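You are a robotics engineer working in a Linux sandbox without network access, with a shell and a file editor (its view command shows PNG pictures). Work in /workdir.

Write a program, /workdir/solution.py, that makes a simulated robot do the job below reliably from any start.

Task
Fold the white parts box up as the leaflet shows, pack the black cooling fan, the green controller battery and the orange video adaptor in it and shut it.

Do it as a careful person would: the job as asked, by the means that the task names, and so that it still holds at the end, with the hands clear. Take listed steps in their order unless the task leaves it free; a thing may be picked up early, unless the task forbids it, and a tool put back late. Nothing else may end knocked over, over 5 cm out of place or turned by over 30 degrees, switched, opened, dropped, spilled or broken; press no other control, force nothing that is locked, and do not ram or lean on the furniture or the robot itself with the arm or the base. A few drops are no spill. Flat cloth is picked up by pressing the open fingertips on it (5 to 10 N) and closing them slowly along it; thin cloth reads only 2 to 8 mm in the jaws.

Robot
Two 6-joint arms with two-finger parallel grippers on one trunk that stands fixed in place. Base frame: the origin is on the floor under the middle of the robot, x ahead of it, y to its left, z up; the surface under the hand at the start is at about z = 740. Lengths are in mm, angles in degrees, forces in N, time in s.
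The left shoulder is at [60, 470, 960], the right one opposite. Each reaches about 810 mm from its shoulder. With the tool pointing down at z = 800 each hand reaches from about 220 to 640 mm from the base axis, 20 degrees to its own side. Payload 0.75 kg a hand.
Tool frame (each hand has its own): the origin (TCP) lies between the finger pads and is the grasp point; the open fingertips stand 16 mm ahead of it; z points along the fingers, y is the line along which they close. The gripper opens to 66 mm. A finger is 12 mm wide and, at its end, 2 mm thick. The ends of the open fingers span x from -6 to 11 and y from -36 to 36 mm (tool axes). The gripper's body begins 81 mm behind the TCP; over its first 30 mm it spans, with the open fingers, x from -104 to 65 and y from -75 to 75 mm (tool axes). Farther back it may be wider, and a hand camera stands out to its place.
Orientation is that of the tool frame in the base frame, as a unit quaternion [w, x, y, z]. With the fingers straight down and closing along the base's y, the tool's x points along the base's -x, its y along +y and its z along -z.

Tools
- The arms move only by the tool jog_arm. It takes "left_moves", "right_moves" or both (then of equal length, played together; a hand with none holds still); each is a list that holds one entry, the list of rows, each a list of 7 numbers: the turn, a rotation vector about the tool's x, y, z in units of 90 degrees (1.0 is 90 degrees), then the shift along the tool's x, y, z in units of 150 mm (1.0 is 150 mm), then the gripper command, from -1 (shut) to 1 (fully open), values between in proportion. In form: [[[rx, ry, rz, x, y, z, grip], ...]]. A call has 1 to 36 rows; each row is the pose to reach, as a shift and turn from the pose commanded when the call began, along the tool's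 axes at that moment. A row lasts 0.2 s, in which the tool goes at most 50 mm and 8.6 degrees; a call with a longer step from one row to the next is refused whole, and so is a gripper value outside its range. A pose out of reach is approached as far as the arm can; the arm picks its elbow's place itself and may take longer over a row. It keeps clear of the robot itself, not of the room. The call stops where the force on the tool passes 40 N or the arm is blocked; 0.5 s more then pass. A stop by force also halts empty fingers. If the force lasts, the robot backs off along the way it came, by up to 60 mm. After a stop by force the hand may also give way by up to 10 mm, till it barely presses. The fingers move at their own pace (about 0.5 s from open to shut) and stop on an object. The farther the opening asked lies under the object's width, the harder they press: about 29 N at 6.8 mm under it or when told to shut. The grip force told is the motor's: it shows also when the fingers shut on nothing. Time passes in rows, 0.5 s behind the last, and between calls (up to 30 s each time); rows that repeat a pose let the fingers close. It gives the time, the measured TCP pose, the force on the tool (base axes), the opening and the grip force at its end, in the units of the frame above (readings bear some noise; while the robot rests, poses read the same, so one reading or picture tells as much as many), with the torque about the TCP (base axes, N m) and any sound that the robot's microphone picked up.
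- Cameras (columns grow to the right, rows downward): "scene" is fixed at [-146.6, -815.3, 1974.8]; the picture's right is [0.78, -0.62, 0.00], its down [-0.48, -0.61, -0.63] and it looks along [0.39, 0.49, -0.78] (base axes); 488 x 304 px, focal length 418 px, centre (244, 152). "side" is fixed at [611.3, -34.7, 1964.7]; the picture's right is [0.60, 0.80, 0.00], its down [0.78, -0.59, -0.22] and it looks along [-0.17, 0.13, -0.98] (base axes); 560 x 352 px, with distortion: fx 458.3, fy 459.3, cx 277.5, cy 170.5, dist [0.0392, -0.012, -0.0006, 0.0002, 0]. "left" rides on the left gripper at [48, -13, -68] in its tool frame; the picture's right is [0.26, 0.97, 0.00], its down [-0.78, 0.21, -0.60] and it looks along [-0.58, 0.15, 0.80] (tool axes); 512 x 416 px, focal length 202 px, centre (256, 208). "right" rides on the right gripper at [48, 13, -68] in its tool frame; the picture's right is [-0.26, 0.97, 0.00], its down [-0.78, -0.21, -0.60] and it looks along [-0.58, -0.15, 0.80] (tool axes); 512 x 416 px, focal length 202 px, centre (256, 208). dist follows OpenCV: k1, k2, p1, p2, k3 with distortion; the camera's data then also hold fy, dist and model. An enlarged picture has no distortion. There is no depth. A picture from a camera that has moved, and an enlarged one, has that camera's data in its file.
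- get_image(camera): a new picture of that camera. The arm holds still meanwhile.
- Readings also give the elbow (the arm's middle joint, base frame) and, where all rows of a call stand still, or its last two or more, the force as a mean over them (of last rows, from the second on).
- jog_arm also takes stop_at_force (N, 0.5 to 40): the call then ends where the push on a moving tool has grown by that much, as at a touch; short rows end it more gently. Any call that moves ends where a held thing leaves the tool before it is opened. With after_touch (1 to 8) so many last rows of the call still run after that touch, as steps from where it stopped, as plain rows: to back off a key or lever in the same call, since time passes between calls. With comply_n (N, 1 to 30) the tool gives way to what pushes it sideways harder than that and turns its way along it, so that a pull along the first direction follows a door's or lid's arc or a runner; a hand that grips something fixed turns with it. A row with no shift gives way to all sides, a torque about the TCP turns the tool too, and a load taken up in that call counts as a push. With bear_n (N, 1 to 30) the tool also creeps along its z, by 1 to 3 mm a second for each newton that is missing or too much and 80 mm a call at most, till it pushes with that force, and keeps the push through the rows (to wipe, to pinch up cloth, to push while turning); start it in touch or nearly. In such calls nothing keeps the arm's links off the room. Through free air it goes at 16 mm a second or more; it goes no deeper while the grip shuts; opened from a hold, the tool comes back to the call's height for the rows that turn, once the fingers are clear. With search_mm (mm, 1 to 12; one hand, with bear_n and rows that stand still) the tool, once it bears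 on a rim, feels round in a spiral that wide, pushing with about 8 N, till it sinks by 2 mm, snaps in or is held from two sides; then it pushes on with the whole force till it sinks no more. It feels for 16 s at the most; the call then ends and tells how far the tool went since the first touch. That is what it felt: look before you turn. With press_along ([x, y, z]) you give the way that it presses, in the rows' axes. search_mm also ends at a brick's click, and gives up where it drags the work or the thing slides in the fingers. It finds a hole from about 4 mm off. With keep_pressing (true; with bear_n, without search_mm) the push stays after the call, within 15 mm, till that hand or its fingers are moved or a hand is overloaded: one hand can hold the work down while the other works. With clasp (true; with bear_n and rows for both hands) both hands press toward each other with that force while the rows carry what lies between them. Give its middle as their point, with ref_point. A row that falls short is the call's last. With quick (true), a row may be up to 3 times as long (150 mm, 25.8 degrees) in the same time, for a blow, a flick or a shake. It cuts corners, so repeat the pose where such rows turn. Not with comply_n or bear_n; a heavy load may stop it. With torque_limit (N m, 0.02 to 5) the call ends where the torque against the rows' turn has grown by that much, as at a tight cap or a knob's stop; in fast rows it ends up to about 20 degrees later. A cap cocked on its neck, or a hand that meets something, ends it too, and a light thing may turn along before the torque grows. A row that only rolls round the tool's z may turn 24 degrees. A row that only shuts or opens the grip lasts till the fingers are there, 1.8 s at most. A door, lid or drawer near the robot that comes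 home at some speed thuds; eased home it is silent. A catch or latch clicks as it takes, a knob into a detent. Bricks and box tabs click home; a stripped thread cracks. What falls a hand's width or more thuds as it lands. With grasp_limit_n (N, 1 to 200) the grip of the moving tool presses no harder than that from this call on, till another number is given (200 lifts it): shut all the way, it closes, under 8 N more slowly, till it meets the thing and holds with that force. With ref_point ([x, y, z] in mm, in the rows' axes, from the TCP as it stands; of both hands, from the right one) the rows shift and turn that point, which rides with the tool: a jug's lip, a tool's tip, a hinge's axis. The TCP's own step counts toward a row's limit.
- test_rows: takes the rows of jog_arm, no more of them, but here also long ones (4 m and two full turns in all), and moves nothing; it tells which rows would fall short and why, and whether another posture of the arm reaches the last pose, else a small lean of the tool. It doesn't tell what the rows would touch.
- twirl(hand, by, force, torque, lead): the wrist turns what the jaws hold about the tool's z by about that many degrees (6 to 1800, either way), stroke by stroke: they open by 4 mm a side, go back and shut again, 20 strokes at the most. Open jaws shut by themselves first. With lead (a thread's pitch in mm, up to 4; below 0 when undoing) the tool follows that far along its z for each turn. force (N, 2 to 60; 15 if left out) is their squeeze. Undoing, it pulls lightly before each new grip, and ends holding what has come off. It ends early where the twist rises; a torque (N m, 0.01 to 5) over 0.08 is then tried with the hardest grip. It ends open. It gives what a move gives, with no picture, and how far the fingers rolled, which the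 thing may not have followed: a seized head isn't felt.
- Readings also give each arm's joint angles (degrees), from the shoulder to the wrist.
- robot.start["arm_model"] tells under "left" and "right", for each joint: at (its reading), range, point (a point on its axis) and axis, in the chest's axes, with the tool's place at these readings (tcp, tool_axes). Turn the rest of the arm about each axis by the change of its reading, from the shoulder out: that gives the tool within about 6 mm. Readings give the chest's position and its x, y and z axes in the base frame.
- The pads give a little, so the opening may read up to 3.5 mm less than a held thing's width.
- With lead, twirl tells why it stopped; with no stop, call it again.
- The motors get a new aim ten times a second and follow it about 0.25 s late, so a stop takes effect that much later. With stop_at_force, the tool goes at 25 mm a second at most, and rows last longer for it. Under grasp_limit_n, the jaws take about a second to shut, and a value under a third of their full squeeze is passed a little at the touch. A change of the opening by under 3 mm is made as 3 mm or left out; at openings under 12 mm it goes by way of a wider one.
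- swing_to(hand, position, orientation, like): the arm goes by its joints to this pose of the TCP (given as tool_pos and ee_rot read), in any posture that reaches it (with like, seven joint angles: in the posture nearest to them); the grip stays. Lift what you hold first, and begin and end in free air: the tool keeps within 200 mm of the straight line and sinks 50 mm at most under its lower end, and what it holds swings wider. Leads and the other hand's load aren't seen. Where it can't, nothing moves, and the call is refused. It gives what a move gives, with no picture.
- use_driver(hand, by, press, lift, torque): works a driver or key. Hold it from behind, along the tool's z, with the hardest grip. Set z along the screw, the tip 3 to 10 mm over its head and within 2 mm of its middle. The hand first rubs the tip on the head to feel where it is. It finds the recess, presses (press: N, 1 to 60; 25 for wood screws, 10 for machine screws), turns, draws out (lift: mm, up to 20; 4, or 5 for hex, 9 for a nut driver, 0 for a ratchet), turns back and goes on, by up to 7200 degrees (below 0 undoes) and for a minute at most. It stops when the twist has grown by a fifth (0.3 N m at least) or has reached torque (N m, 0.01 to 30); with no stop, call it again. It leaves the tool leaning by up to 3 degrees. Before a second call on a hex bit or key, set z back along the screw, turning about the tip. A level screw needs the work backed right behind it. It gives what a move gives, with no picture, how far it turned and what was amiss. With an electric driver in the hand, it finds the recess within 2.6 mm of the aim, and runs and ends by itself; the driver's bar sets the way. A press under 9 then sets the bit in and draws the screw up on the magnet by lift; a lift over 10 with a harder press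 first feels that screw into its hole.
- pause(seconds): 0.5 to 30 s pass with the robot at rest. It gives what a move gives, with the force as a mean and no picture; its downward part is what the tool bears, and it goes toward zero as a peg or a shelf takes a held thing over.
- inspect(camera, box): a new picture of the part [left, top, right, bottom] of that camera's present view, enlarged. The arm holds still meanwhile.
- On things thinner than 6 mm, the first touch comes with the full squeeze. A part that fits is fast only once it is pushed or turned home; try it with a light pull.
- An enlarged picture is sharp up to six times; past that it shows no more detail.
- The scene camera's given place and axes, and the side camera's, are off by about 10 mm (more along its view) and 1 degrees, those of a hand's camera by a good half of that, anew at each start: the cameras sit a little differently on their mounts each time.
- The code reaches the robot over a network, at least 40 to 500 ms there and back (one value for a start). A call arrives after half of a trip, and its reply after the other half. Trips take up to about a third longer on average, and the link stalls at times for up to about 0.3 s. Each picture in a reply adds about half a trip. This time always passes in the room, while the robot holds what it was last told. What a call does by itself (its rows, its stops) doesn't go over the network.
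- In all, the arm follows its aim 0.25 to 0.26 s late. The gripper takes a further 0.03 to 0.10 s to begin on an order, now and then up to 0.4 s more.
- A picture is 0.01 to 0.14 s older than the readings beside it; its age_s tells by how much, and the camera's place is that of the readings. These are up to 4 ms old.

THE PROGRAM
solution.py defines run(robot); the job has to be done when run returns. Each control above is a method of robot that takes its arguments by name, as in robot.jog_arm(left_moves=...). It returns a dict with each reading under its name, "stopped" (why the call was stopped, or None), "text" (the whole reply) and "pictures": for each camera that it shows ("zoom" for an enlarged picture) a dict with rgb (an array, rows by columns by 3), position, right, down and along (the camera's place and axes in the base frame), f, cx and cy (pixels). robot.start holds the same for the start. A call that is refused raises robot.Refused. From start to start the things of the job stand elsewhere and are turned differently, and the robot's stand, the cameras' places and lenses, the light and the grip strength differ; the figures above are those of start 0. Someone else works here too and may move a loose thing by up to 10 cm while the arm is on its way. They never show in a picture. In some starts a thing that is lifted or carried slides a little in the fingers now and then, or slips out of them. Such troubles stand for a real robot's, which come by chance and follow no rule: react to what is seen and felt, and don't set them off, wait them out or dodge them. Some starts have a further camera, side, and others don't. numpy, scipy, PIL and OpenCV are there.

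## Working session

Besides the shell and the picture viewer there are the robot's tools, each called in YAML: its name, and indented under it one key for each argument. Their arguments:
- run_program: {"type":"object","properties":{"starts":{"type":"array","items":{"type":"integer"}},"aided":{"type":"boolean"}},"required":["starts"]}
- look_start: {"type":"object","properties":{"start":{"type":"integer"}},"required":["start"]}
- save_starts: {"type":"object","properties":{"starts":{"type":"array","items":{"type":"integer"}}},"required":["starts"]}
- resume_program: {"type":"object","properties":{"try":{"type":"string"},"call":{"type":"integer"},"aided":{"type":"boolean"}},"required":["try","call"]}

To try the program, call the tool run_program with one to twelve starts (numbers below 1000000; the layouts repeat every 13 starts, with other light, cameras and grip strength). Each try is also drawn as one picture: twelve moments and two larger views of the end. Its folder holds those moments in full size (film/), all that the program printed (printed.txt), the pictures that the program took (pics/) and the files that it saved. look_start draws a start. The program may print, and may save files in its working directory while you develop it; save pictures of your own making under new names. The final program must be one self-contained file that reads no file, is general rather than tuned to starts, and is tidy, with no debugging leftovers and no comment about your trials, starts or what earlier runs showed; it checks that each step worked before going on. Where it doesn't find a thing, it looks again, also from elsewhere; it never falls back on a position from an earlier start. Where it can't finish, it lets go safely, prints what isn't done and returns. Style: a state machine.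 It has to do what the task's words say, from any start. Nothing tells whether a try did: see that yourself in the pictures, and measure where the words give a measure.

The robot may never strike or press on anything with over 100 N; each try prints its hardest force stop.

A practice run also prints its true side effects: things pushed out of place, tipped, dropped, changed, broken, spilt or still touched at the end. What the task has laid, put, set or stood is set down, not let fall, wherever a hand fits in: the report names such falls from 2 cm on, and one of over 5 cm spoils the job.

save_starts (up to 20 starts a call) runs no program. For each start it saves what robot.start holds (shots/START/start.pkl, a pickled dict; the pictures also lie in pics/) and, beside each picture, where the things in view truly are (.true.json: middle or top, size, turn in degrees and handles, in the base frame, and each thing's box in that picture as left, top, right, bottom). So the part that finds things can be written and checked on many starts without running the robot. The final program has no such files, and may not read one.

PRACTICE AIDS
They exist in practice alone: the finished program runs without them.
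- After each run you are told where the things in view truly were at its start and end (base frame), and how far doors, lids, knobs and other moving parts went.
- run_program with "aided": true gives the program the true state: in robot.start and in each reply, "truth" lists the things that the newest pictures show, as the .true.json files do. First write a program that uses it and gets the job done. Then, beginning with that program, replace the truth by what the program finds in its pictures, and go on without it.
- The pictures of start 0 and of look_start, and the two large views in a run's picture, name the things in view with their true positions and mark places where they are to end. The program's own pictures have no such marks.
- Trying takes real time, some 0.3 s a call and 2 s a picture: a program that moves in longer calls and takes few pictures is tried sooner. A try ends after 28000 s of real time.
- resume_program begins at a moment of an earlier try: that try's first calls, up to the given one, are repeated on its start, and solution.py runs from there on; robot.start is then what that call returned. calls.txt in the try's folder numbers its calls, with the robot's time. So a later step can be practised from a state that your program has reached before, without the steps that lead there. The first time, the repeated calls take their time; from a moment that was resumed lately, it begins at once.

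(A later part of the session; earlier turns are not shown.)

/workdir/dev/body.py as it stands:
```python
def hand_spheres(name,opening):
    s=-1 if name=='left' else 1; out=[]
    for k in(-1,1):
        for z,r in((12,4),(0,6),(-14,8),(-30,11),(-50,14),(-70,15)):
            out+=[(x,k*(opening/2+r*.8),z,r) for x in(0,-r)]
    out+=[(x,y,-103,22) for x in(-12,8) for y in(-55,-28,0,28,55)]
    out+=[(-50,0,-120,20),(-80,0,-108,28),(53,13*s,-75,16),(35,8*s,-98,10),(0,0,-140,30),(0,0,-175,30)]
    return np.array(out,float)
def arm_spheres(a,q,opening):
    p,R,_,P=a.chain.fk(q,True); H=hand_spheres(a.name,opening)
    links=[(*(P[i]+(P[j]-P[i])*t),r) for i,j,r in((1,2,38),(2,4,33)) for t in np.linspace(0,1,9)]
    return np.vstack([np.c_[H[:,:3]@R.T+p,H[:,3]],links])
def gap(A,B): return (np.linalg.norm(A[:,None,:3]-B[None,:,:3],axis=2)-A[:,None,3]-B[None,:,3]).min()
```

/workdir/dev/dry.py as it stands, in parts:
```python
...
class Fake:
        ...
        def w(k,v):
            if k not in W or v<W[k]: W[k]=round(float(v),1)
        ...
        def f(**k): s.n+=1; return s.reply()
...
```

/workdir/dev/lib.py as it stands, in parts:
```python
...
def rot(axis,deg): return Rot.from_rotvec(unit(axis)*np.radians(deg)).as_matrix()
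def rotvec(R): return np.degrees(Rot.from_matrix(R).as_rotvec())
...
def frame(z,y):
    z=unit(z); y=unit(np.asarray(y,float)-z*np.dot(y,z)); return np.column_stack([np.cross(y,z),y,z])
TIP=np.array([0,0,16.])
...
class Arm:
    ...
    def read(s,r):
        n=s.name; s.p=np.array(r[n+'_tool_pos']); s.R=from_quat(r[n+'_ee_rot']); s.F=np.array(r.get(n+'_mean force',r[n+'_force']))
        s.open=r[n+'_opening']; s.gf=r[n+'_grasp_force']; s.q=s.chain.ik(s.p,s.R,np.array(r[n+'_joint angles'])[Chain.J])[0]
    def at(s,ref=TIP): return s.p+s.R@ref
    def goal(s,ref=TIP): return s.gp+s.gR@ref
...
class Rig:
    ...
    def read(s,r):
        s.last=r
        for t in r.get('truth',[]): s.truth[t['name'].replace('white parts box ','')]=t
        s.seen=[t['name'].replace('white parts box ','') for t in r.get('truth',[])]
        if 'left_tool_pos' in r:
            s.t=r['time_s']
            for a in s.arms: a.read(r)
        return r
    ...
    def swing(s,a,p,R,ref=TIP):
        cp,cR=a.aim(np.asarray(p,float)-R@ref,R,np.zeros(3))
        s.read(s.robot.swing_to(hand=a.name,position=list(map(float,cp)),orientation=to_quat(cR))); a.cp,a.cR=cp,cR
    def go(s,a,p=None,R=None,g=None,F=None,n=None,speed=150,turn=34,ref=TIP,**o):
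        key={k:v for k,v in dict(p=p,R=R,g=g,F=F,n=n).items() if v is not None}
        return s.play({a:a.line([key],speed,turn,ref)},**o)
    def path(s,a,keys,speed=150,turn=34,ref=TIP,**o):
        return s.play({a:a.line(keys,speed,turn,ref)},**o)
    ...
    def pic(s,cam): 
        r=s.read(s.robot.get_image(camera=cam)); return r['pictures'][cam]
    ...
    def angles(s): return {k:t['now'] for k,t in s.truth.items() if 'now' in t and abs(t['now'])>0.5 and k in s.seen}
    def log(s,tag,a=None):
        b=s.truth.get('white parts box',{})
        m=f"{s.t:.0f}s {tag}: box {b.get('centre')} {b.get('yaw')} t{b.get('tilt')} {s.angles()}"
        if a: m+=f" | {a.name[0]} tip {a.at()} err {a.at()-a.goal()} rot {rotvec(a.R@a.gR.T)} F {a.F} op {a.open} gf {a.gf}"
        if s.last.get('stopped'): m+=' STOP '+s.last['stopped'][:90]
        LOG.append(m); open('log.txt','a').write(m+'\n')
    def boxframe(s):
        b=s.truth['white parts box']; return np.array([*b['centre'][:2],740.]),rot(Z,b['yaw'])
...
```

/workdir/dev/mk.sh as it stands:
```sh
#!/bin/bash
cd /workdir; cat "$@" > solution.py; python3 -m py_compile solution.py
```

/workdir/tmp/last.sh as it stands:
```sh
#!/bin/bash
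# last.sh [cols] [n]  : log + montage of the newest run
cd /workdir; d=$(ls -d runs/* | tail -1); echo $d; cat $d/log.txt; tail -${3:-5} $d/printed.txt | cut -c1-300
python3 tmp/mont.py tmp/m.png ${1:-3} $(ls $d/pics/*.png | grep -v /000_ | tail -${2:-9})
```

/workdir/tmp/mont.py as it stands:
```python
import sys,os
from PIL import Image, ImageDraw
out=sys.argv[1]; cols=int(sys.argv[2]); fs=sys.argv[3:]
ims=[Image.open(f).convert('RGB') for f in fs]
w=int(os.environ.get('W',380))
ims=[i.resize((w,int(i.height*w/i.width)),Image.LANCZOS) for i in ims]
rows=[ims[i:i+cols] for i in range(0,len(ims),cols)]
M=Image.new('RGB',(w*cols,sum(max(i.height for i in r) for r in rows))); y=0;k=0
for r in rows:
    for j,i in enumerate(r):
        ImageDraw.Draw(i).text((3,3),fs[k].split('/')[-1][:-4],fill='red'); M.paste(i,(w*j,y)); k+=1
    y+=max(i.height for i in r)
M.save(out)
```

View /workdir/start0/pics/000_side.png

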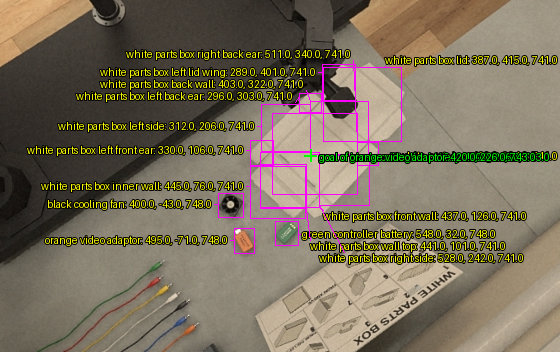

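View /workdir/start0/pics/000_scene.png

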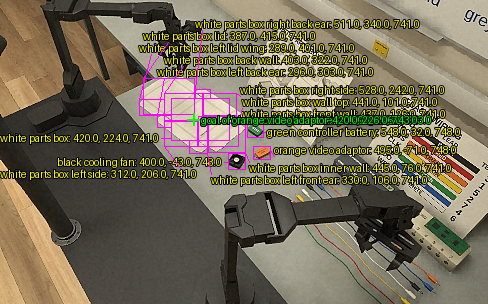

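```bash
cd /workdir; head -14 runs/021_start1/log.txt | cut -c1-260; cat > dev/e11.py <<'EOF'
def drag(g,a,uv,to):
    o,B=g.boxframe(); P=o+B@np.array([*uv,3.]); D=frame(-Z,X); d=np.array([*to,740.])-o
    g.go(a,P+Z*25,D,g=0); g.path(a,[dict(p=P),dict(F=-6*Z,n=2),dict(p=P+d),dict(F=[0,0,0],n=1),dict(p=P+d+Z*60)],speed=70); g.log('dragged',a)
def fold(g,L,edge,inward,r,s,S=9,N=15,top=45,top2=45,hold=8,shots=True):
    o,B=g.boxframe(); E=o+B@np.array([*edge,0.]); U=B@np.array([*inward,0.]); C=E+U*r
    D=frame(-Z,s*U); ax=np.cross(Z,U)
    A=lambda w=None:np.array([0,s*(L.open if w is None else w)/2,16]); Bf=lambda:np.array([0,-s*L.open/2,16])
    st=lambda:'A %s B %s'%tuple(np.round([U@(L.at(f())-C),L.at(f())[2]-740],1) for f in(A,Bf))
    g.swing(L,E+U*30+90*Z,rot(ax,-2.2)@D)
    g.go(L,E+U*30+25*Z,rot(ax,-2.2)@D,g=66,F=[0,0,0],grasp_limit_n=200)
    g.path(L,[dict(p=E+U*30+2*Z),dict(F=-N*Z,n=3)],speed=40); g.log('--- land '+st(),L)
    for i in range(3):
        h=L.at(Bf())[2]-L.at(A())[2]+2.8
        if abs(h-.3)<.25: break
        g.go(L,R=rot(ax,-(h-.3)/66*57.3)@L.gR,n=2); g.log('level '+st(),L)
    g.go(L,g=0,n=1,grasp_limit_n=S); g.log('close '+st(),L)
    pa=L.at(A()); pa[2]=744; d=U@(pa-C)
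    def width(tau,sd):
        t=np.radians(tau); return d*np.cos(t)+np.sqrt(max(r*r-(d*np.sin(t)+sd)**2,0))
    def crank(taus,w,**k):
        g.path(L,[dict(p=pa-rot(ax,t)@D@(A(w(t))-TIP),R=rot(ax,t)@D,**k) for t in taus],turn=22)
    crank(np.linspace(0,top,11)[1:],lambda t:width(t,0)); g.log('crank '+st(),L)
    if shots: g.pic('left')
    g.read(g.robot.pause(seconds=1.5))
    crank(np.linspace(top,22,6)[1:],lambda t:width(t,0)); g.log('back '+st(),L)
    crank([22,22],lambda t:66,g=66); g.log('open '+st(),L)
    crank(np.linspace(22,3,5)[1:],lambda t:66); g.log('down '+st(),L)
    g.go(L,g=0,n=1); g.log('close '+st(),L)
    pa=L.at(A()); pa[2]=744; w0=L.open
    sd=np.sqrt(max(r*r-(w0-d)**2,0))-3
    crank(np.linspace(3,top2/2,6)[1:],lambda t:width(t,sd)); g.log('crank2 '+st(),L)
    crank(np.linspace(top2/2,top2,6)[1:],lambda t:min(L.open,width(t,sd))); g.log('crank2 '+st(),L)
    for i in range(2):
        crank([top2]*3,lambda t:L.open); g.log('squeeze '+st(),L)
    if shots: g.pic('left'); g.pic('scene')
    g.read(g.robot.pause(seconds=hold)); g.log('held '+st(),L)
    w0=L.open
    g.path(L,[dict(p=pa-rot(ax,t)@D@(A(w)-TIP),R=rot(ax,t)@D,g=w,n=1) for t,w in zip(np.linspace(top2,8,10),np.linspace(w0+3,48,10))],grasp_limit_n=200); g.log('free '+st(),L)
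    g.path(L,[dict(F=[0,0,0],n=2),dict(p=L.goal()+Z*70)]); g.log('up',L)
def run(robot):
    g=Rig(robot); L,R=g.L,g.R
    g.swing(R,(330,-300,1000),frame(-Z,Y)); g.swing(L,(340,90,900),frame(-Z,X))
    drag(g,L,(0,50),(420,300)); g.pic('scene')
    fold(g,L,(-131,0),(1,0),44.5,1)
    fold(g,L,(131,0),(-1,0),44.5,-1,S=12,N=18)
    fold(g,L,(-118.8,205),(1,0),37.1,1)
    g.pic('scene'); g.log('end')
EOF
dev/mk.sh dev/lib.py dev/body.py dev/e11.py; python3 dev/dry.py 1
```

```text
12s dragged: box [480.0, 340.0, 741.0] 7.0 t0 {} | l tip [474.7 405.3 781.3] err [ 1.7  0.8 -1.7] rot [ 0.3  0.  -0.4] F [-1.  -0.2 -6.2] op 0.0 gf 22.8
15s --- land A [63.4  3.4] B [-2.5  1. ]: box [480.0, 340.0, 741.0] 7.0 t0 {} | l tip [380.1 328.9 742.2] err [0.3 1.2 0.2] rot [ 0.2  0.1 -0.2] F [-1.2  1.8 24.7] op 65.9 gf 0.1
21s close A [55.9  2.8] B [-2.3  0.8]: box [478.0, 340.0, 741.0] 7.0 t0 {} | l tip [376.4 328.7 741.8] err [-3.3  1.  -0.2] rot [ 0.4  0.4 -0.2] F [-1.4  0.7 30.7] op 58.3 gf 7.4
24s turn 38 A [53.6  6.4] B [13.7 37.2]: box [478.0, 340.0, 741.0] 7.0 t0 {'left side': 49.5} | l tip [383.3 328.6 761.8] err [ 0.8 -0.8 -0.6] rot [ 0.1 -0.3  0.2] F [-7.   2.6 18.5] op 50.4 gf 4.9
26s let go A [52.1  6.2] B [ 8.9 40.8]: box [481.0, 340.0, 741.0] 7.0 t0 {'left side': 21.0} | l tip [380.3 327.6 763.5] err [-2.3 -1.8  1.1] rot [0.  0.7 0.2] F [-8.6  1.6 12.4] op 55.3 gf 0.0
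27s up: box [481.0, 340.0, 741.0] 7.0 t0 {'left side': 21.0} | l tip [382.9 328.9 799.9] err [ 0.4 -0.4 -2.6] rot [ 0.1 -0.   0.1] F [ 9.9 -3.3 -5.7] op 57.1 gf 0.0
33s later: box [481.0, 340.0, 741.0] 7.0 t0 {'left side': 21.0}
40s pinch: box [484.0, 340.0, 741.0] 7.0 t0 {'left side': 21.4} | l tip [376.  322.9 753.8] err [ 3.1 -3.9  3.8] rot [-0.5 -1.2  0. ] F [-9.5  3.7 15. ] op 5.9 gf 29.4
45s fold 125: box [487.0, 338.0, 741.0] 6.0 t0 {'left side': 122.0} | l tip [417.2 328.8 769. ] err [ 8.4 -2.4  8. ] rot [-0.7 -1.8  0.3] F [-2.   0.9 13.4] op 2.0 gf 29.1
50s free after 0: box [486.0, 339.0, 741.0] 6.0 t0 {'left side': 62.1} | l tip [369.7 326.1 806.8] err [ 0.6 -0.1  0.5] rot [ 0.1 -0.3 -0.3] F [ 6.8 -4.  -5.7] op 29.5 gf 0.1
54s pinch: box [486.0, 338.0, 741.0] 6.0 t0 {'left side': 61.4} | l tip [392.6 327.1 764.7] err [ 3.8 -1.7  2.1] rot [-0.3 -0.5  0.2] F [-4.3  1.4  5.7] op 2.0 gf 29.2
58s fold 125: box [489.0, 336.0, 741.0] 4.0 t0 {'left side': 123.0, 'front wall': 0.6, 'right front ear': 0.8} | l tip [417.3 328.  765.2] err [ 3.6 -3.4  4.1] rot [-0.3 -0.8 -0.3] F [-6.7  0.1  8.7] op 2.0 gf 29.3
69s free after 5: box [486.0, 341.0, 742.0] 7.0 t0 {'left side': 69.3, 'front wall': 0.6, 'right front ear': 0.7} | l tip [375.9 326.4 809. ] err [-0.4 -1.1  1.8] rot [-0.  -0.3 -0.1] F [ 5.9 -4.4 -5.4] op 29.9 gf 0.1
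73s pinch: box [487.0, 341.0, 741.0] 7.0 t0 {'left side': 68.2, 'front wall': 0.6, 'right front ear': 0.7} | l tip [394.5 327.8 765.1] err [ 2.8 -1.6  1.2] rot [-0.3 -0.5  0. ] F [-3.4  1.9  3. ] op 2.0 gf 29.5
call 21 {'left table': 8.9} after 35s crank2 A [-67.6  -9.2] B [-67.6  -9.
call 22 {'left table': 8.9} after 37s crank2 A [-59.6 -13. ] B [-59.6 -13.
call 23 {'left table': 8.9} after 39s squeeze A [-59.6 -13. ] B [-59.6 -13
unreachable left [545.6  99.1 846. ] 13.301475526102763
unreachable left [545.6  99.1 824.3] 11.334964213037438
unreachable left [545.6  99.1 802.7] 9.924405383635985
unreachable left [545.6  99.1 781. ] 9.085006990579359
call 30 {'left joint1': -0.9} after 44s up: box [445.0, 85.0, 741.0] 8.0 t0 
unreachable left [545.6  99.1 773.3] 8.926702926365238
unreachable left [545.6  99.1 765.7] 8.841329203661076
unreachable left [545.6  99.1 758. ] 8.829002858636386
unreachable left [545.6  99.1 758. ] 8.829002858638205
unreachable left [545.6  99.1 758. ] 8.829002858638773
unreachable left [545.6  99.1 758. ] 8.829002858638773
call 31 {'left joint1': -6.5} after 44s up: box [445.0, 85.0, 741.0] 8.0 t0 
unreachable left [545.4  99.1 758. ] 6.8408835267906625
unreachable left [545.1  99.1 758. ] 4.863058829601982
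call 32 {'left joint1': -6.5} after 50s --- land A [ 34.2 -26.6] B [-31.6 -3
unreachable left [545.1  99.1 758. ] 4.863058829601869
call 33 {'left joint1': -6.5} after 51s level A [ 32.5 -27.2] B [-33.4 -29.7
call 34 {'left joint1': -5.3, 'left table': 13.9} after 52s close A [ -0.5 -28.4] B [ -0.5 -28.4
call 39 {'left joint1': -9.5} after 60s open A [  8.6 -21.2] B [-53.7   0.4]
call 40 {'left joint1': -9.5} after 62s down A [  8.3 -19.4] B [-57.7 -18.7]
call 42 {'left table': -1.8} after 65s crank2 A [-20.6 -26.1] B [-20.6 -26.
call 43 {'left table': -1.8} after 68s crank2 A [-12.9 -31.2] B [-12.9 -31.
call 44 {'left table': -1.8} after 69s squeeze A [-12.9 -31.2] B [-12.9 -31
call 48 {'left table': 5.2, 'left joint1': -1.4} after 70s held A [-12.9 -31.2] B [-12.9 -31.2]
call 49 {'left joint1': 0.4} after 73s free A [-15.8 -20.6] B [-63.6 -16.1]
start 1 calls 71 time 105
```

run_program:
  starts: [1]
  aided: true

```text
start 1: the program ran to its end; ended at 168 s after 69 calls; force stops 0; side effects: none; picture: runs/023_start1/film.png
truly, at the start (base frame, mm): white parts box middle [445.0, 85.0, 741.0], turned 8.0 degrees; black cooling fan middle [330.0, -191.0, 748.0], turned -58.0 degrees; white parts box inside top [445.0, 86.0, 743.0], turned 8.0 degrees; green controller battery middle [455.0, -177.0, 748.0], turned 96.0 degrees; orange video adaptor middle [597.0, -122.0, 748.0], turned -104.0 degrees; white parts box left side middle [337.0, 69.0, 741.0], turned to 0.0 degrees (shut 90.0, open 0.0); white parts box left back ear middle [323.0, 167.0, 741.0], turned to 0.0 degrees (shut 90.0, open 0.0); white parts box left front ear middle [351.0, -32.0, 741.0], turned to -0.0 degrees (shut 90.0, open 0.0); white parts box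 back wall middle [431.0, 183.0, 741.0], turned to -0.0 degrees (shut 90.0, open 0.0); white parts box front wall middle [459.0, -14.0, 741.0], turned to -0.0 degrees (shut 90.0, open 0.0); white parts box wall top middle [463.0, -39.0, 741.0], turned to -0.0 degrees (shut 90.0, open 0.0); white parts box left lid wing middle [319.0, 265.0, 741.0], turned to 0.0 degrees (shut 90.0, open 0.0); white parts box inner wall middle [466.0, -65.0, 741.0], turned to 0.0 degrees (shut 90.0, open 0.0); white parts box lid middle [418.0, 276.0, 741.0], turned to 0.0 degrees (shut 90.0, open 0.0); white parts box right side middle [553.0, 100.0, 741.0], turned to 0.0 degrees (shut 90.0, open 0.0); white parts box right back ear middle [539.0, 198.0, 741.0], turned to 0.0 degrees (shut 90.0, open 0.0)
truly, at the end (base frame, mm): white parts box middle [421.0, 282.0, 742.0], turned 8.0 degrees; black cooling fan middle [330.0, -191.0, 748.0], turned -58.0 degrees; white parts box inside top [421.0, 283.0, 743.0], turned 8.0 degrees; green controller battery middle [455.0, -177.0, 748.0], turned 96.0 degrees; orange video adaptor middle [597.0, -122.0, 748.0], turned -104.0 degrees; white parts box left lid wing middle [299.0, 462.0, 752.0], turned to 37.7 degrees (shut 90.0, open 0.0); white parts box left back ear middle [304.0, 364.0, 755.0], turned to 0.1 degrees (shut 90.0, open 0.0); white parts box lid middle [394.0, 473.0, 741.0], turned to 0.0 degrees (shut 90.0, open 0.0); white parts box lid flap middle [381.0, 562.0, 742.0], turned to 0.2 degrees (shut 90.0, open 0.0); white parts box back wall middle [407.0, 380.0, 742.0], turned to -0.0 degrees (shut 90.0, open 0.0); white parts box left side middle [318.0, 267.0, 755.0], turned to 37.4 degrees (shut 90.0, open 0.0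); white parts box right lid wing middle [491.0, 490.0, 742.0], turned to 0.3 degrees (shut 90.0, open 0.0); white parts box right back ear middle [515.0, 395.0, 745.0], turned to 0.1 degrees (shut 90.0, open 0.0); green test plug middle [415.0, -338.0, 745.0], turned 90.0 degrees; red test plug middle [445.0, -362.0, 745.0], turned 90.0 degrees; white parts box right side middle [529.0, 297.0, 745.0], turned to 9.0 degrees (shut 90.0, open 0.0)
truly, parts that move: white parts box left side turns from 90 (shut) to 0 (open) degrees: 0 at the start, 0 to 68.1 on the way, 37.4 at the end; white parts box left back ear turns from 90 (shut) to 0 (open) degrees: 0 at the start, 0 to 0.2 on the way, 0.1 at the end; white parts box left front ear turns from 90 (shut) to 0 (open) degrees: -0 at the start, -0 to 0.2 on the way, 0.1 at the end; white parts box back wall turns from 90 (shut) to 0 (open) degrees: -0 at the start, -0.2 to 0.2 on the way, -0 at the end; white parts box front wall turns from 90 (shut) to 0 (open) degrees: -0 at the start, -0 to 0.5 on the way, 0.5 at the end; white parts box wall top turns from 90 (shut) to 0 (open) degrees: -0 at the start, -0 to -0 on the way, -0 at the end; white parts box left lid wing turns from 90 (shut) to 0 (open) degrees: 0 at the start, 0 to 72.6 on the way, 37.7 at the end; white parts box inner wall turns from 90 (shut) to 0 (open) degrees: 0 at the start, 0 to 0 on the way, -0 at the end
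```

```bash
cd /workdir; tmp/last.sh 3 9 | sed 's/| l tip.* F / F /' | cut -c1-220
```

```text
runs/023_start1
11s dragged: box [424.0, 281.0, 742.0] 8.0 t0 {}  F [ 0.7  1.1 -6.5] op 0.0 gf 22.7
16s --- land A [17.8  3.7] B [-47.9   1.2]: box [424.0, 281.0, 742.0] 8.0 t0 {}  F [-2.3  2.7 24.9] op 65.7 gf 0.0
22s close A [11.7  3.2] B [-47.7   1. ]: box [420.0, 279.0, 741.0] 8.0 t0 {}  F [-3.5  0.9 28.3] op 59.4 gf 7.0
26s crank A [9.1 7.3] B [-25.8  42.6]: box [420.0, 279.0, 741.0] 8.0 t0 {'left side': 60.1}  F [-9.4  4.1 24.5] op 49.7 gf 6.3
32s back A [-1.6  5.1] B [-40.6  21.4]: box [423.0, 280.0, 741.0] 8.0 t0 {'left side': 25.5}  F [ 1.2 -3.3  9.7] op 42.3 gf 8.4
33s open A [8.6 4.8] B [-51.7  28.9]: box [433.0, 279.0, 741.0] 8.0 t0 {'left side': 25.5}  F [ 4.8 -5.2  9.4] op 65.0 gf 0.1
35s down A [8.9 3.3] B [-56.9   6.8]: box [433.0, 279.0, 741.0] 8.0 t0 {'left side': 25.5}  F [ 6.  -6.1  4.5] op 65.9 gf 0.1
38s close A [-2.9  3.8] B [-42.1   5.9]: box [422.0, 278.0, 741.0] 6.0 t0 {'left side': 25.4}  F [ 4.8 -4.   4.1] op 39.2 gf 8.6
40s crank2 A [-2.8  5. ] B [-38.3  19.9]: box [421.0, 278.0, 741.0] 6.0 t0 {'left side': 45.3}  F [-9.5  5.5 25.2] op 38.5 gf 8.4
43s crank2 A [-1.  6.] B [-28.3  33.8]: box [422.0, 278.0, 741.0] 6.0 t0 {'left side': 68.0}  F [-11.6   5.   31.6] op 38.9 gf 10.7
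44s squeeze A [-1.6  7.1] B [-28.5  33.6]: box [422.0, 278.0, 741.0] 6.0 t0 {'left side': 68.0}  F [ 6.8 -2.6 16.9] op 37.8 gf 8.1
46s squeeze A [-1.5  7. ] B [-28.5  33.7]: box [422.0, 278.0, 741.0] 6.0 t0 {'left side': 67.9}  F [-7.   3.9 23.9] op 38.0 gf 8.4
55s held A [-1.4  7. ] B [-28.3  33.6]: box [422.0, 278.0, 741.0] 6.0 t0 {'left side': 68.1}  F [-6.2  3.4 24. ] op 37.8 gf 8.1
58s free A [-1.6  3.7] B [-49.6  10.4]: box [422.0, 278.0, 741.0] 6.0 t0 {'left side': 38.0}  F [ 6.8 -3.6  9. ] op 48.4 gf 0.1
60s up: box [422.0, 278.0, 741.0] 6.0 t0 {'left side': 38.0}  F [ 0.5  0.3 -6.8] op 48.6 gf 0.0
64s --- land A [19.6  3.9] B [-46.2   1.1]: box [422.0, 278.0, 741.0] 6.0 t0 {'left side': 38.0}  F [ 5.4 -1.7 28. ] op 65.9 gf 0.9
66s level A [19.8  4. ] B [-46.    1.2]: box [422.0, 278.0, 741.0] 6.0 t0 {'left side': 38.0}  F [ 7.6 -2.5 16.7] op 65.9 gf 0.5
67s level A [19.7  4. ] B [-46.    1.8]: box [422.0, 278.0, 741.0] 6.0 t0 {'left side': 38.0}  F [ 6.9 -2.2 17.6] op 65.7 gf 0.2
68s level A [19.6  3.9] B [-46.4   1.1]: box [422.0, 278.0, 741.0] 6.0 t0 {'left side': 38.0}  F [-7.4  3.4 24.8] op 66.1 gf 1.4
74s close A [19.1  3.9] B [-45.4   0.7]: box [422.0, 278.0, 741.0] 6.0 t0 {'left side': 38.0}  F [-9.9  4.5 25.3] op 64.6 gf 10.9
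78s crank A [10.5  5.9] B [10.5  5.9]: box [421.0, 281.0, 741.0] 7.0 t0 {'left side': 37.9, 'right side': 8.8}  F [ 2.8 -1.7  5.6] op 0.0 gf 3.7
83s back A [0.4 2.8] B [0.4 2.8]: box [433.0, 279.0, 741.0] 7.0 t0 {'left side': 37.8, 'right side': 8.8}  F [-11.3   3.7  13.5] op 0.0 gf 2.9
84s open A [13.3  3.5] B [-45.8  27.4]: box [420.0, 280.0, 741.0] 7.0 t0 {'left side': 37.7, 'right side': 8.8}  F [ 0.   2.4 17.4] op 63.7 gf 0.1
87s down A [14.   3.5] B [-50.5   7.3]: box [420.0, 280.0, 741.0] 7.0 t0 {'left side': 37.7, 'right side': 8.8}  F [-3.8  2.8 20.7] op 64.6 gf 0.0
92s close A [13.5  3.4] B [-43.6   5.8]: box [421.0, 279.0, 741.0] 7.0 t0 {'left side': 37.6, 'right side': 8.7}  F [-2.5  2.1 22.6] op 57.2 gf 10.3
94s crank2 A [10.8  3.6] B [-27.2  18.9]: box [415.0, 280.0, 741.0] 7.0 t0 {'left side': 37.6, 'right side': 9.2}  F [ 5.2 -0.5  9.3] op 41.0 gf 0.0
97s crank2 A [5.4 6. ] B [5.4 6. ]: box [417.0, 282.0, 741.0] 7.0 t0 {'left side': 37.6, 'right side': 9.2}  F [ 5.1 -2.5  8.4] op 0.0 gf 3.3
98s squeeze A [6.9 6.3] B [6.9 6.3]: box [416.0, 282.0, 741.0] 8.0 t0 {'left side': 37.5, 'right side': 9.2}  F [ 9.4 -1.2 16.9] op 0.0 gf 3.3
100s squeeze A [7.1 6.3] B [7.1 6.3]: box [415.0, 282.0, 741.0] 8.0 t0 {'left side': 37.5, 'right side': 9.2}  F [ 9.3 -1.2 18.4] op 0.0 gf 3.4
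109s held A [8.3 5.8] B [8.3 5.8]: box [414.0, 282.0, 741.0] 8.0 t0 {'left side': 37.5, 'right side': 9.2}  F [ 7.7 -0.6 18.9] op 0.0 gf 3.9
112s free A [15.3  3. ] B [-32.5   9.3]: box [411.0, 281.0, 741.0] 8.0 t0 {'left side': 37.5, 'right side': 9.2}  F [-11.6   6.   25.2] op 48.2 gf 0.6
113s up: box [413.0, 280.0, 741.0] 8.0 t0 {'left side': 37.5, 'right side': 9.0}  F [ 0.3  0.4 -7.3] op 48.1 gf 0.1
119s --- land A [25.3  3.3] B [-40.1   0.9]: box [413.0, 280.0, 741.0] 8.0 t0 {'left side': 37.5, 'right side': 9.0}  F [ 0.3  0.2 24.8] op 65.5 gf 0.1
124s close A [19.3  2.4] B [-39.7   0.8]: box [412.0, 280.0, 742.0] 8.0 t0 {'left side': 37.5, 'right side': 9.0}  F [-5.  -0.7 33.9] op 59.0 gf 7.8
129s crank A [19.6  7.1] B [-12.5  39.3]: box [412.0, 280.0, 742.0] 8.0 t0 {'left side': 37.5, 'left lid wing': 72.6, 'right side': 9.0}  F [-7.5  0.1 27.3] op 45.4 gf 6.9
   !! stopped in row 10 (left hand): the held thing left the tool; the commanded pose is now the measured one
136s back A [5.1 7. ] B [-23.7  18.8]: box [417.0, 279.0, 742.0] 6.0 t0 {'left side': 37.5, 'left lid wing': 30.1, 'right side': 9.0}  F [-1.7 -0.1  3. ] op 31.1 gf 7.7 STOP stopped in row 10 (left hand): the held thing 
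137s open A [22.8  7. ] B [-38.6  31. ]: box [426.0, 278.0, 742.0] 5.0 t0 {'left side': 37.4, 'left lid wing': 29.7, 'right side': 9.0}  F [ 6.8  1.  -5.4] op 65.9 gf 0.0
139s down A [23.2  7. ] B [-42.6   9.5]: box [426.0, 278.0, 742.0] 5.0 t0 {'left side': 37.4, 'left lid wing': 29.7, 'right side': 9.0}  F [ 6.4  0.7 -5.7] op 65.9 gf 0.1
145s close A [1.9 9.4] B [-19.2  10. ]: box [423.0, 281.0, 742.0] 7.0 t0 {'left side': 37.4, 'left lid wing': 32.4, 'right side': 9.0}  F [ 3.2  0.  -3.1] op 21.1 gf 7.2
147s crank2 A [ 9.6 13.3] B [-9.7 20.9]: box [430.0, 282.0, 742.0] 8.0 t0 {'left side': 37.4, 'left lid wing': 52.1, 'right side': 9.0}  F [-13.    1.1  31. ] op 20.7 gf 8.2
150s crank2 A [16.6  9.2] B [-4.6 29.4]: box [430.0, 282.0, 742.0] 8.0 t0 {'left side': 37.4, 'left lid wing': 66.6, 'right side': 9.0}  F [-5.3  1.1 25.6] op 29.2 gf 9.4
151s squeeze A [10.3  9.5] B [-10.9  29.7]: box [424.0, 281.0, 742.0] 8.0 t0 {'left side': 37.4, 'left lid wing': 66.5, 'right side': 9.0}  F [10.6  1.3  5. ] op 29.2 gf 9.6
153s squeeze A [10.   9.5] B [-11.2  29.7]: box [424.0, 281.0, 742.0] 8.0 t0 {'left side': 37.4, 'left lid wing': 66.5, 'right side': 9.0}  F [10.7  1.   4. ] op 29.2 gf 9.0
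162s held A [ 9.2 10.5] B [-11.   29.5]: box [423.0, 281.0, 742.0] 8.0 t0 {'left side': 37.4, 'left lid wing': 67.5, 'right side': 9.0}  F [8.4 1.  5. ] op 27.7 gf 7.2
166s free A [6.4 7.9] B [-40.8  13.7]: box [421.0, 282.0, 742.0] 8.0 t0 {'left side': 37.4, 'left lid wing': 37.7, 'right side': 9.0}  F [ 6.7  0.1 -6.2] op 47.5 gf 0.0
168s up: box [421.0, 282.0, 742.0] 8.0 t0 {'left side': 37.4, 'left lid wing': 37.7, 'right side': 9.0}  F [-0.4 -0.4 -5.9] op 47.5 gf 0.1
168s end: box [421.0, 282.0, 742.0] 8.0 t0 {'left side': 37.4, 'left lid wing': 37.7, 'right side': 9.0}
```

```bash
cd /workdir; cat > dev/e12.py <<'EOF'
def drag(g,a,uv,to):
    o,B=g.boxframe(); P=o+B@np.array([*uv,3.]); D=frame(-Z,X); d=np.array([*to,740.])-o
    g.go(a,P+Z*25,D,g=0); g.path(a,[dict(p=P),dict(F=-6*Z,n=2),dict(p=P+d),dict(F=[0,0,0],n=1),dict(p=P+d+Z*60)],speed=70); g.log('dragged',a)
def fold(g,L,edge,inward,r,s,S=9,N=15,tops=(18,45,45),hold=8,shots=True):
    o,B=g.boxframe(); E=o+B@np.array([*edge,0.]); U=B@np.array([*inward,0.]); C=E+U*r
    D=frame(-Z,s*U); ax=np.cross(Z,U)
    A=lambda w=None,t=0:np.array([0,s*((L.open if w is None else w)/2+t),16]); Bf=lambda:np.array([0,-s*L.open/2,16])
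    def st():
        C=g.boxframe()[0]+B@np.array([*edge,0.])+U*r
        return 'A %s B %s'%tuple(np.round([U@(L.at(f())-C),L.at(f())[2]-740],1) for f in(A,Bf))
    g.swing(L,E+U*30+90*Z,rot(ax,-5)@D)
    g.go(L,E+U*30+25*Z,g=66,F=[0,0,0],grasp_limit_n=200)
    g.path(L,[dict(p=E+U*30+3*Z),dict(F=-N*Z,n=3)],speed=40); g.log('--- land '+st(),L)
    hB=L.at(Bf())[2]
    g.go(L,R=D,n=3); g.log('other '+st(),L); hA=L.at(A())[2]
    for i in range(3):
        h=L.at(Bf())[2]-L.at(A())[2]+hA-hB
        if abs(h)<.2: break
        g.go(L,R=rot(ax,-h/66*57.3)@L.gR,n=2); g.log('level '+st(),L)
    t0=rotvec(L.gR@D.T)@ax; z0=L.goal(A())[2]
    def move(taus,ws,setg=False,**o):
        g.path(L,[dict(p=pa-rot(ax,t)@D@(A(w,3)-TIP),R=rot(ax,t)@D,**(dict(g=w,n=1) if setg else {})) for t,w in zip(taus,ws)],turn=22,**o)
    rest=0
    for k,top in enumerate(tops):
        g.go(L,g=0,n=1,grasp_limit_n=S); g.log('close '+st(),L)
        pa=L.at(A(t=3)); pa[2]=z0; w0=L.open; sd=r*np.sin(np.radians(rest)); d=w0-r*np.cos(np.radians(rest))
        width=lambda t:d*np.cos(np.radians(t))+np.sqrt(max(r*r-(d*np.sin(np.radians(t))+sd)**2,0))
        T=np.linspace(t0,top,int(top/4.4)+2)[1:]; move(T,[width(t) for t in T]); g.log(f'crank{k} d {d:.0f} w {width(top):.0f} '+st(),L)
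        if k==len(tops)-1: break
        if k: g.read(g.robot.pause(seconds=1.5))
        n=int(top/6)+2; move(np.linspace(top,t0+(1 if k else 0),n),np.minimum(66,np.linspace(L.open+6,80,n)),True,grasp_limit_n=200); g.log('open '+st(),L)
        rest=max([v for kk,v in g.angles().items() if kk==NAME[0]] or [0])
    for i in range(3):
        pa=L.at(A(t=3)); pa[2]=z0
        move([top]*3,[L.open]*3); g.log('squeeze '+st(),L)
    if shots: g.pic('left'); g.pic('scene')
    g.read(g.robot.pause(seconds=hold)); g.log('held '+st(),L)
    move(np.linspace(top,8,10),np.linspace(L.open+3,54,10),True,grasp_limit_n=200); g.log('free '+st(),L)
    g.path(L,[dict(F=[0,0,0],n=2),dict(p=L.goal()+Z*70)]); g.log('up',L)
NAME=['']
def run(robot):
    g=Rig(robot); L,R=g.L,g.R
    g.swing(R,(330,-300,1000),frame(-Z,Y)); g.swing(L,(340,90,900),frame(-Z,X))
    drag(g,L,(0,50),(420,300)); g.pic('scene')
    NAME[0]='left side'; fold(g,L,(-131,0),(1,0),44.5,1)
    NAME[0]='right side'; fold(g,L,(131,0),(-1,0),44.5,-1)
    NAME[0]='left lid wing'; fold(g,L,(-118.8,205),(1,0),37.1,1)
    g.pic('scene'); g.log('end')
EOF
dev/mk.sh dev/lib.py dev/body.py dev/e12.py; python3 dev/dry.py 1 | tail -1
cat > tmp/l.sh <<'EOF'
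#!/bin/bash
cd /workdir; d=${1:-$(ls -d runs/* | tail -1)}; echo $d; sed -e 's/| \(.\) tip.* F / \1F /' -e "s/'//g" -e 's/\.0,/,/g; s/\.0]/]/g; s/ t0 / /; s/left /L/g; s/right /R/g' $d/log.txt | cut -c1-${W:-230}; tail -4 $d/printed.txt | cut -c1-300
EOF
chmod +x tmp/l.sh
```

```text
start 1 calls 78 time 125
```

run_program:
  starts: [1]
  aided: true

```text
start 1: the program ran to its end; ended at 176 s after 73 calls; force stops 1, the hardest at 40 N; side effects: none; picture: runs/024_start1/film.png
truly, at the start (base frame, mm): white parts box middle [445.0, 85.0, 741.0], turned 8.0 degrees; black cooling fan middle [330.0, -191.0, 748.0], turned -58.0 degrees; white parts box inside top [445.0, 86.0, 743.0], turned 8.0 degrees; green controller battery middle [455.0, -177.0, 748.0], turned 96.0 degrees; orange video adaptor middle [597.0, -122.0, 748.0], turned -104.0 degrees; white parts box left side middle [337.0, 69.0, 741.0], turned to 0.0 degrees (shut 90.0, open 0.0); white parts box left back ear middle [323.0, 167.0, 741.0], turned to 0.0 degrees (shut 90.0, open 0.0); white parts box left front ear middle [351.0, -32.0, 741.0], turned to -0.0 degrees (shut 90.0, open 0.0); white parts box back wall middle [431.0, 183.0, 741.0], turned to -0.0 degrees (shut 90.0, open 0.0); white parts box front wall middle [459.0, -14.0, 741.0], turned to -0.0 degrees (shut 90.0, open 0.0); white parts box wall top middle [463.0, -39.0, 741.0], turned to -0.0 degrees (shut 90.0, open 0.0); white parts box left lid wing middle [319.0, 265.0, 741.0], turned to 0.0 degrees (shut 90.0, open 0.0); white parts box inner wall middle [466.0, -65.0, 741.0], turned to 0.0 degrees (shut 90.0, open 0.0); white parts box lid middle [418.0, 276.0, 741.0], turned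 to 0.0 degrees (shut 90.0, open 0.0); white parts box right side middle [553.0, 100.0, 741.0], turned to 0.0 degrees (shut 90.0, open 0.0); white parts box right back ear middle [539.0, 198.0, 741.0], turned to 0.0 degrees (shut 90.0, open 0.0)
truly, at the end (base frame, mm): white parts box middle [427.0, 267.0, 742.0], turned 4.0 degrees; black cooling fan middle [330.0, -191.0, 748.0], turned -58.0 degrees; white parts box inside top [427.0, 269.0, 743.0], turned 4.0 degrees; green controller battery middle [455.0, -177.0, 748.0], turned 96.0 degrees; orange video adaptor middle [597.0, -122.0, 748.0], turned -104.0 degrees; white parts box left lid wing middle [316.0, 456.0, 742.0], turned to -0.0 degrees (shut 90.0, open 0.0); white parts box left back ear middle [318.0, 359.0, 756.0], turned to 0.1 degrees (shut 90.0, open 0.0); white parts box lid middle [415.0, 460.0, 742.0], turned to 0.0 degrees (shut 90.0, open 0.0); white parts box lid flap middle [409.0, 549.0, 742.0], turned to 0.1 degrees (shut 90.0, open 0.0); white parts box back wall middle [421.0, 366.0, 742.0], turned to -0.0 degrees (shut 90.0, open 0.0); white parts box left side middle [324.0, 260.0, 757.0], turned to 41.5 degrees (shut 90.0, open 0.0); white parts box right lid wing middle [513.0, 469.0, 742.0], turned to 0.1 degrees (shut 90.0, open 0.0); white parts box right back ear middle [525.0, 372.0, 755.0], turned to 0.4 degrees (shut 90.0, open 0.0); green test plug middle [415.0, -338.0, 745.0], turned 90.0 degrees; red test plug middle [445.0, -362.0, 745.0], turned 90.0 degrees; yellow test plug middle [475.0, -354.0, 745.0], turned 90.0 degrees
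truly, parts that move: white parts box left side turns from 90 (shut) to 0 (open) degrees: 0 at the start, 0 to 74.4 on the way, 41.5 at the end; white parts box left back ear turns from 90 (shut) to 0 (open) degrees: 0 at the start, 0 to 0.2 on the way, 0.1 at the end; white parts box left front ear turns from 90 (shut) to 0 (open) degrees: -0 at the start, -0 to 0.2 on the way, 0.2 at the end; white parts box back wall turns from 90 (shut) to 0 (open) degrees: -0 at the start, -0.1 to 0.2 on the way, -0 at the end; white parts box front wall turns from 90 (shut) to 0 (open) degrees: -0 at the start, -0 to 0.5 on the way, 0.2 at the end; white parts box wall top turns from 90 (shut) to 0 (open) degrees: -0 at the start, -0 to -0 on the way, -0 at the end; white parts box left lid wing turns from 90 (shut) to 0 (open) degrees: 0 at the start, 0 to 1.5 on the way, -0 at the end; white parts box inner wall turns from 90 (shut) to 0 (open) degrees: 0 at the start, 0 to 0 on the way, -0 at the end
```

```bash
cd /workdir; tmp/l.sh
```

```text
runs/024_start1
11s dragged: box [424, 275, 741] 7.0 {}  lF [ 0.7  1.3 -6.5] op 0.0 gf 22.7
16s --- land A [17.9  6.7] B [-47.5   0.8]: box [424, 275, 741] 7.0 {}  lF [ 0.4  1.1 26.8] op 65.7 gf 0.0
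17s other A [17.9  3.3] B [-47.4   3.3]: box [424, 275, 741] 7.0 {}  lF [-9.3  6.1 21.4] op 65.3 gf 0.1
18s level A [18.   3.3] B [-47.9   1.1]: box [424, 275, 741] 7.0 {}  lF [ 5.6 -4.4  9.7] op 65.9 gf 0.1
24s close A [16.   3.2] B [-43.3   1.2]: box [421, 274, 741] 6.0 {}  lF [ 1.4 -2.9  8.2] op 59.4 gf 7.5
26s crank0 d 15 w 58 A [15.1  4.5] B [-39.7  22.3]: box [421, 274, 741] 6.0 {Lside: 26.6}  lF [-8.3  4.1 19.4] op 57.6 gf 6.8
28s open A [15.5  3.3] B [-50.    0.9]: box [422, 274, 741] 6.0 {Lside: 6.8}  lF [ 7.2 -6.1  5.4] op 65.5 gf 0.1
33s close A [12.4  3.3] B [-43.    1.3]: box [418, 273, 741] 6.0 {Lside: 6.8}  lF [ 4.3 -4.   7.6] op 55.4 gf 7.7
36s crank1 d 11 w 50 A [4.1 7.2] B [-26.6  38.6]: box [421, 274, 741] 6.0 {Lside: 56.9}  lF [-10.4   3.7  17. ] op 43.9 gf 2.4
41s open A [1.5 3.3] B [-64.    2.3]: box [426, 274, 741] 6.0 {Lside: 26.4}  lF [ 3.5 -4.8  7.4] op 65.5 gf 0.0
44s close A [0.1 3.4] B [-37.3   2.4]: box [417, 273, 741] 5.0 {Lside: 26.2}  lF [ 2.9 -2.2  6.1] op 37.4 gf 8.2
48s crank2 d -2 w 39 A [1.3 7.2] B [-24.   32.5]: box [417, 273, 741] 5.0 {Lside: 73.8}  lF [-4.7  1.3 20.7] op 35.8 gf 7.9
49s squeeze A [1.5 7.2] B [-23.7  32.7]: box [417, 273, 741] 5.0 {Lside: 74.3}  lF [-8.6  5.5 22.9] op 35.8 gf 7.9
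50s squeeze A [1.5 7.2] B [-23.6  32.7]: box [417, 273, 741] 5.0 {Lside: 74.3}  lF [-8.8  5.3 23.4] op 35.8 gf 7.6
51s squeeze A [1.6 7.2] B [-23.5  32.7]: box [417, 273, 741] 5.0 {Lside: 74.4}  lF [-8.1  5.1 23.2] op 35.8 gf 8.1
61s held A [1.8 7.3] B [-23.1  32.7]: box [417, 273, 741] 5.0 {Lside: 74.4}  lF [-6.7  4.1 22.4] op 35.6 gf 7.2
63s free A [1.4 3.7] B [-52.4  11.3]: box [417, 273, 741] 5.0 {Lside: 42.4}  lF [ 6.4 -4.1  6.2] op 54.4 gf 0.1
65s up: box [417, 273, 741] 5.0 {Lside: 42.3}  lF [-0.5  0.4 -6. ] op 54.4 gf 0.0
70s --- land A [18.   5.8] B [-47.1   0.1]: box [417, 273, 741] 5.0 {Lside: 42.3}  lF [-7.8  2.8 21.4] op 65.3 gf 0.1
71s other A [18.5  3.9] B [-47.    3.9]: box [417, 273, 741] 5.0 {Lside: 42.3}  lF [ 9.4 -3.7 11.9] op 65.5 gf 0.1
72s level A [18.5  3.8] B [-47.3   0. ]: box [417, 273, 741] 5.0 {Lside: 42.3}  lF [-10.4   3.6  16.9] op 65.9 gf 0.1
78s close A [18.4  4. ] B [-44.9   0.3]: box [419, 273, 741] 5.0 {Lside: 42.3}  lF [-2.1  1.1 17.4] op 63.4 gf 7.1
80s crank0 d 19 w 62 A [16.1  3.3] B [-38.6  20.6]: box [417, 273, 741] 6.0 {Lside: 42.3, Rside: 7.4}  lF [ 9.4 -4.   8.1] op 57.4 gf 0.1
82s open A [16.  4.] B [-48.5   0.1]: box [415, 273, 741] 6.0 {Lside: 42.2, Rside: 7.4}  lF [-13.    4.9  20.4] op 64.6 gf 0.1
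88s close A [14.  4.] B [-44.9   0.3]: box [418, 273, 741] 6.0 {Lside: 42.2, Rside: 7.3}  lF [-4.   1.6 17.4] op 59.0 gf 7.7
91s crank1 d 15 w 52 A [-0.1  6.6] B [-19.3  24.9]: box [405, 274, 741] 7.0 {Lside: 41.8, Rside: 18.4}  lF [-1.   0.2 11.6] op 26.5 gf 0.1
96s open A [2.2 3.7] B [-62.7  -0.1]: box [402, 274, 742] 7.0 {Lside: 41.7, Rside: 18.4}  lF [-15.3   5.6  23. ] op 65.0 gf 0.0
101s close A [2.1 3.6] B [-42.1   0.9]: box [413, 272, 741] 7.0 {Lside: 41.7, Rside: 18.4}  lF [-4.8  1.9 22.4] op 44.3 gf 7.9
104s crank2 d 2 w 43 A [-5.2  6.8] B [-32.8  34. ]: box [406, 274, 741] 8.0 {Lside: 41.6, Rside: 66.6}  lF [ 4.3 -1.8 17. ] op 38.7 gf 8.3
106s squeeze A [-5.2  6.8] B [-32.7  34.4]: box [406, 274, 741] 8.0 {Lside: 41.6, Rside: 67.1}  lF [ 2.4 -1.1 18.4] op 38.9 gf 8.7
107s squeeze A [-5.1  6.8] B [-32.6  34.4]: box [406, 274, 741] 8.0 {Lside: 41.6, Rside: 67.2}  lF [ 1.  -0.2 17.8] op 38.9 gf 8.9
108s squeeze A [-5.1  6.8] B [-32.6  34.4]: box [406, 274, 741] 8.0 {Lside: 41.6, Rside: 67.2}  lF [ 2.4 -0.6 14.9] op 38.9 gf 8.3
117s held A [-4.9  6.8] B [-32.4  34.4]: box [406, 274, 741] 8.0 {Lside: 41.6, Rside: 67.3}  lF [ 2.3 -0.7 14.9] op 38.9 gf 8.8
120s free A [-0.5  3.3] B [-54.2  10.2]: box [406, 274, 741] 8.0 {Lside: 41.6, Rside: 35.3}  lF [-10.7   3.5  21. ] op 54.2 gf 0.7
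122s up: box [407, 274, 741] 8.0 {Lside: 41.6, Rside: 35.3}  lF [-0.5 -1.3 -6.3] op 53.8 gf 0.0
127s --- land A [25.1  6.3] B [-40.1   0.6]: box [407, 274, 741] 8.0 {Lside: 41.6, Rside: 35.3}  lF [ 0.  -0.9 27. ] op 65.5 gf 0.0
128s other A [25.8  2.7] B [-39.9   2.9]: box [407, 274, 742] 8.0 {Lside: 41.6, Rside: 35.3}  lF [-7.1  0.6 13.6] op 65.7 gf 0.0
130s level A [25.1  2.7] B [-41.    1.1]: box [406, 274, 742] 8.0 {Lside: 41.6, Rside: 35.3}  lF [6.7 0.3 0.7] op 66.1 gf 0.0
131s level A [24.7  3.2] B [-41.1   1. ]: box [406, 274, 742] 8.0 {Lside: 41.6, Rside: 35.3}  lF [ 6.1 -0.4  0.9] op 65.9 gf 0.0
137s close A [6.7 2.6] B [-35.4   1.2]: box [410, 272, 742] 7.0 {Lside: 41.6, Llid wing: 1.5, Rside: 35.3}  lF [-0.3 -0.1  1.9] op 42.1 gf 8.4
139s crank0 d 5 w 42 A [1.1 5.1] B [-21.6  12.5]: box [408, 273, 742] 8.0 {Lside: 41.6, Rside: 35.3}  lF [-3.6 -0.6  3.4] op 23.9 gf 0.4
   !! stopped in row 2 (Lhand): the force on the tool passed its limit at 40 N (the readings are from after the stop); the commanded pose is now the measured one
140s open A [-0.4  4.4] B [-39.5  18.2]: box [413, 274, 742] 8.0 {Lside: 41.6, Rside: 35.3}  lF [-2.2  0.3 10.4] op 41.4 gf 0.1 STOP stopped in row 2 (Lhand): the force on the tool passed its limit at 40 N (the readings
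142s close A [-6.9  9.6] B [-24.   15.2]: box [413, 274, 742] 8.0 {Lside: 41.6, Rside: 35.3}  lF [ 3.4  1.  -5.8] op 18.0 gf 0.1
145s crank1 d -19 w 21 A [-7.7 13.8] B [-7.8 14. ]: box [413, 274, 742] 8.0 {Lside: 41.6, Rside: 35.3}  lF [-6.1 -0.2  3.8] op 0.2 gf 0.0
150s open A [-4.5  6.7] B [-70.2   4.1]: box [417, 274, 742] 7.0 {Lside: 41.6, Rside: 35.3}  lF [ 5.8  0.2 -6.5] op 65.7 gf 0.0
155s close A [-38.2   5.8] B [-38.2   5.8]: box [417, 274, 742] 7.0 {Lside: 41.6, Rside: 35.3}  lF [ 3.9 -0.2 -5.1] op 0.0 gf 22.7
158s crank2 d -37 w 0 A [-29.3   7.1] B [-29.3   7.1]: box [417, 274, 742] 7.0 {Lside: 41.5, Rside: 35.3}  lF [-5.7  0.6  6.6] op 0.0 gf 22.6
159s squeeze A [-25.1   7.3] B [-25.1   7.3]: box [419, 272, 742] 6.0 {Lside: 41.5, Rside: 35.3}  lF [-7.6  0.1  5.7] op 0.0 gf 22.6
160s squeeze A [-21.2   7.2] B [-21.2   7.2]: box [421, 270, 742] 6.0 {Lside: 41.5, Rside: 35.3}  lF [-8.3 -0.2  5.7] op 0.0 gf 22.2
161s squeeze A [-18.2   7.2] B [-18.2   7.2]: box [424, 268, 742] 5.0 {Lside: 41.5, Rside: 35.3}  lF [-8.3  0.2  5.9] op 0.0 gf 23.2
171s held A [-17.3   7.1] B [-17.3   7.1]: box [424, 268, 742] 4.0 {Lside: 41.5, Rside: 35.3}  lF [-6.5 -0.2  5.8] op 0.0 gf 22.6
174s free A [-20.9   7.2] B [-74.3  13.8]: box [427, 267, 742] 4.0 {Lside: 41.5}  lF [ 6.3  0.  -6.1] op 53.8 gf 0.0
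175s up: box [427, 267, 742] 4.0 {Lside: 41.5}  lF [-0.8  0.8 -6.3] op 53.8 gf 0.0
175s end: box [427, 267, 742] 4.0 {Lside: 41.5}
```

```bash
cd /workdir; cat > tmp/t.py <<'EOF'
import pickle,numpy as np,cv2
rows=[]
for s in (0,1,2):
    rec=pickle.load(open(f'runs/022_start{s}/rec.pkl','rb'))
    rows.append(np.hstack([cv2.resize(rec[i]['pic']['rgb'][130:270,140:380],None,fx=2,fy=2,interpolation=cv2.INTER_CUBIC) for i in (2,4,14)]))
    print([ (rec[i]['open'],rec[i]['pic']['f'],rec[i]['pic']['cx'],rec[i]['pic']['cy']) for i in (2,4,14)], rec[2]['pic'].keys())
cv2.imwrite('tmp/m.png',np.vstack(rows)[...,::-1])
cv2.imwrite('tmp/m2.png',np.hstack([rec[2]['pic']['rgb'],rec[14]['pic']['rgb']])[...,::-1])
EOF
python3 tmp/t.py
```

```text
[(66.0, 202.0, 256.0, 208.0), (33.0, 202.0, 256.0, 208.0), (66.0, 202.0, 256.0, 208.0)] dict_keys(['position', 'right', 'down', 'along', 'f', 'cx', 'cy', 'age_s', 'rgb'])
[(66.1, 202.0, 256.0, 208.0), (32.9, 202.0, 256.0, 208.0), (66.1, 202.0, 256.0, 208.0)] dict_keys(['position', 'right', 'down', 'along', 'f', 'cx', 'cy', 'age_s', 'rgb'])
[(66.0, 202.0, 256.0, 208.0), (33.0, 202.0, 256.0, 208.0), (66.0, 202.0, 256.0, 208.0)] dict_keys(['position', 'right', 'down', 'along', 'f', 'cx', 'cy', 'age_s', 'rgb'])
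```

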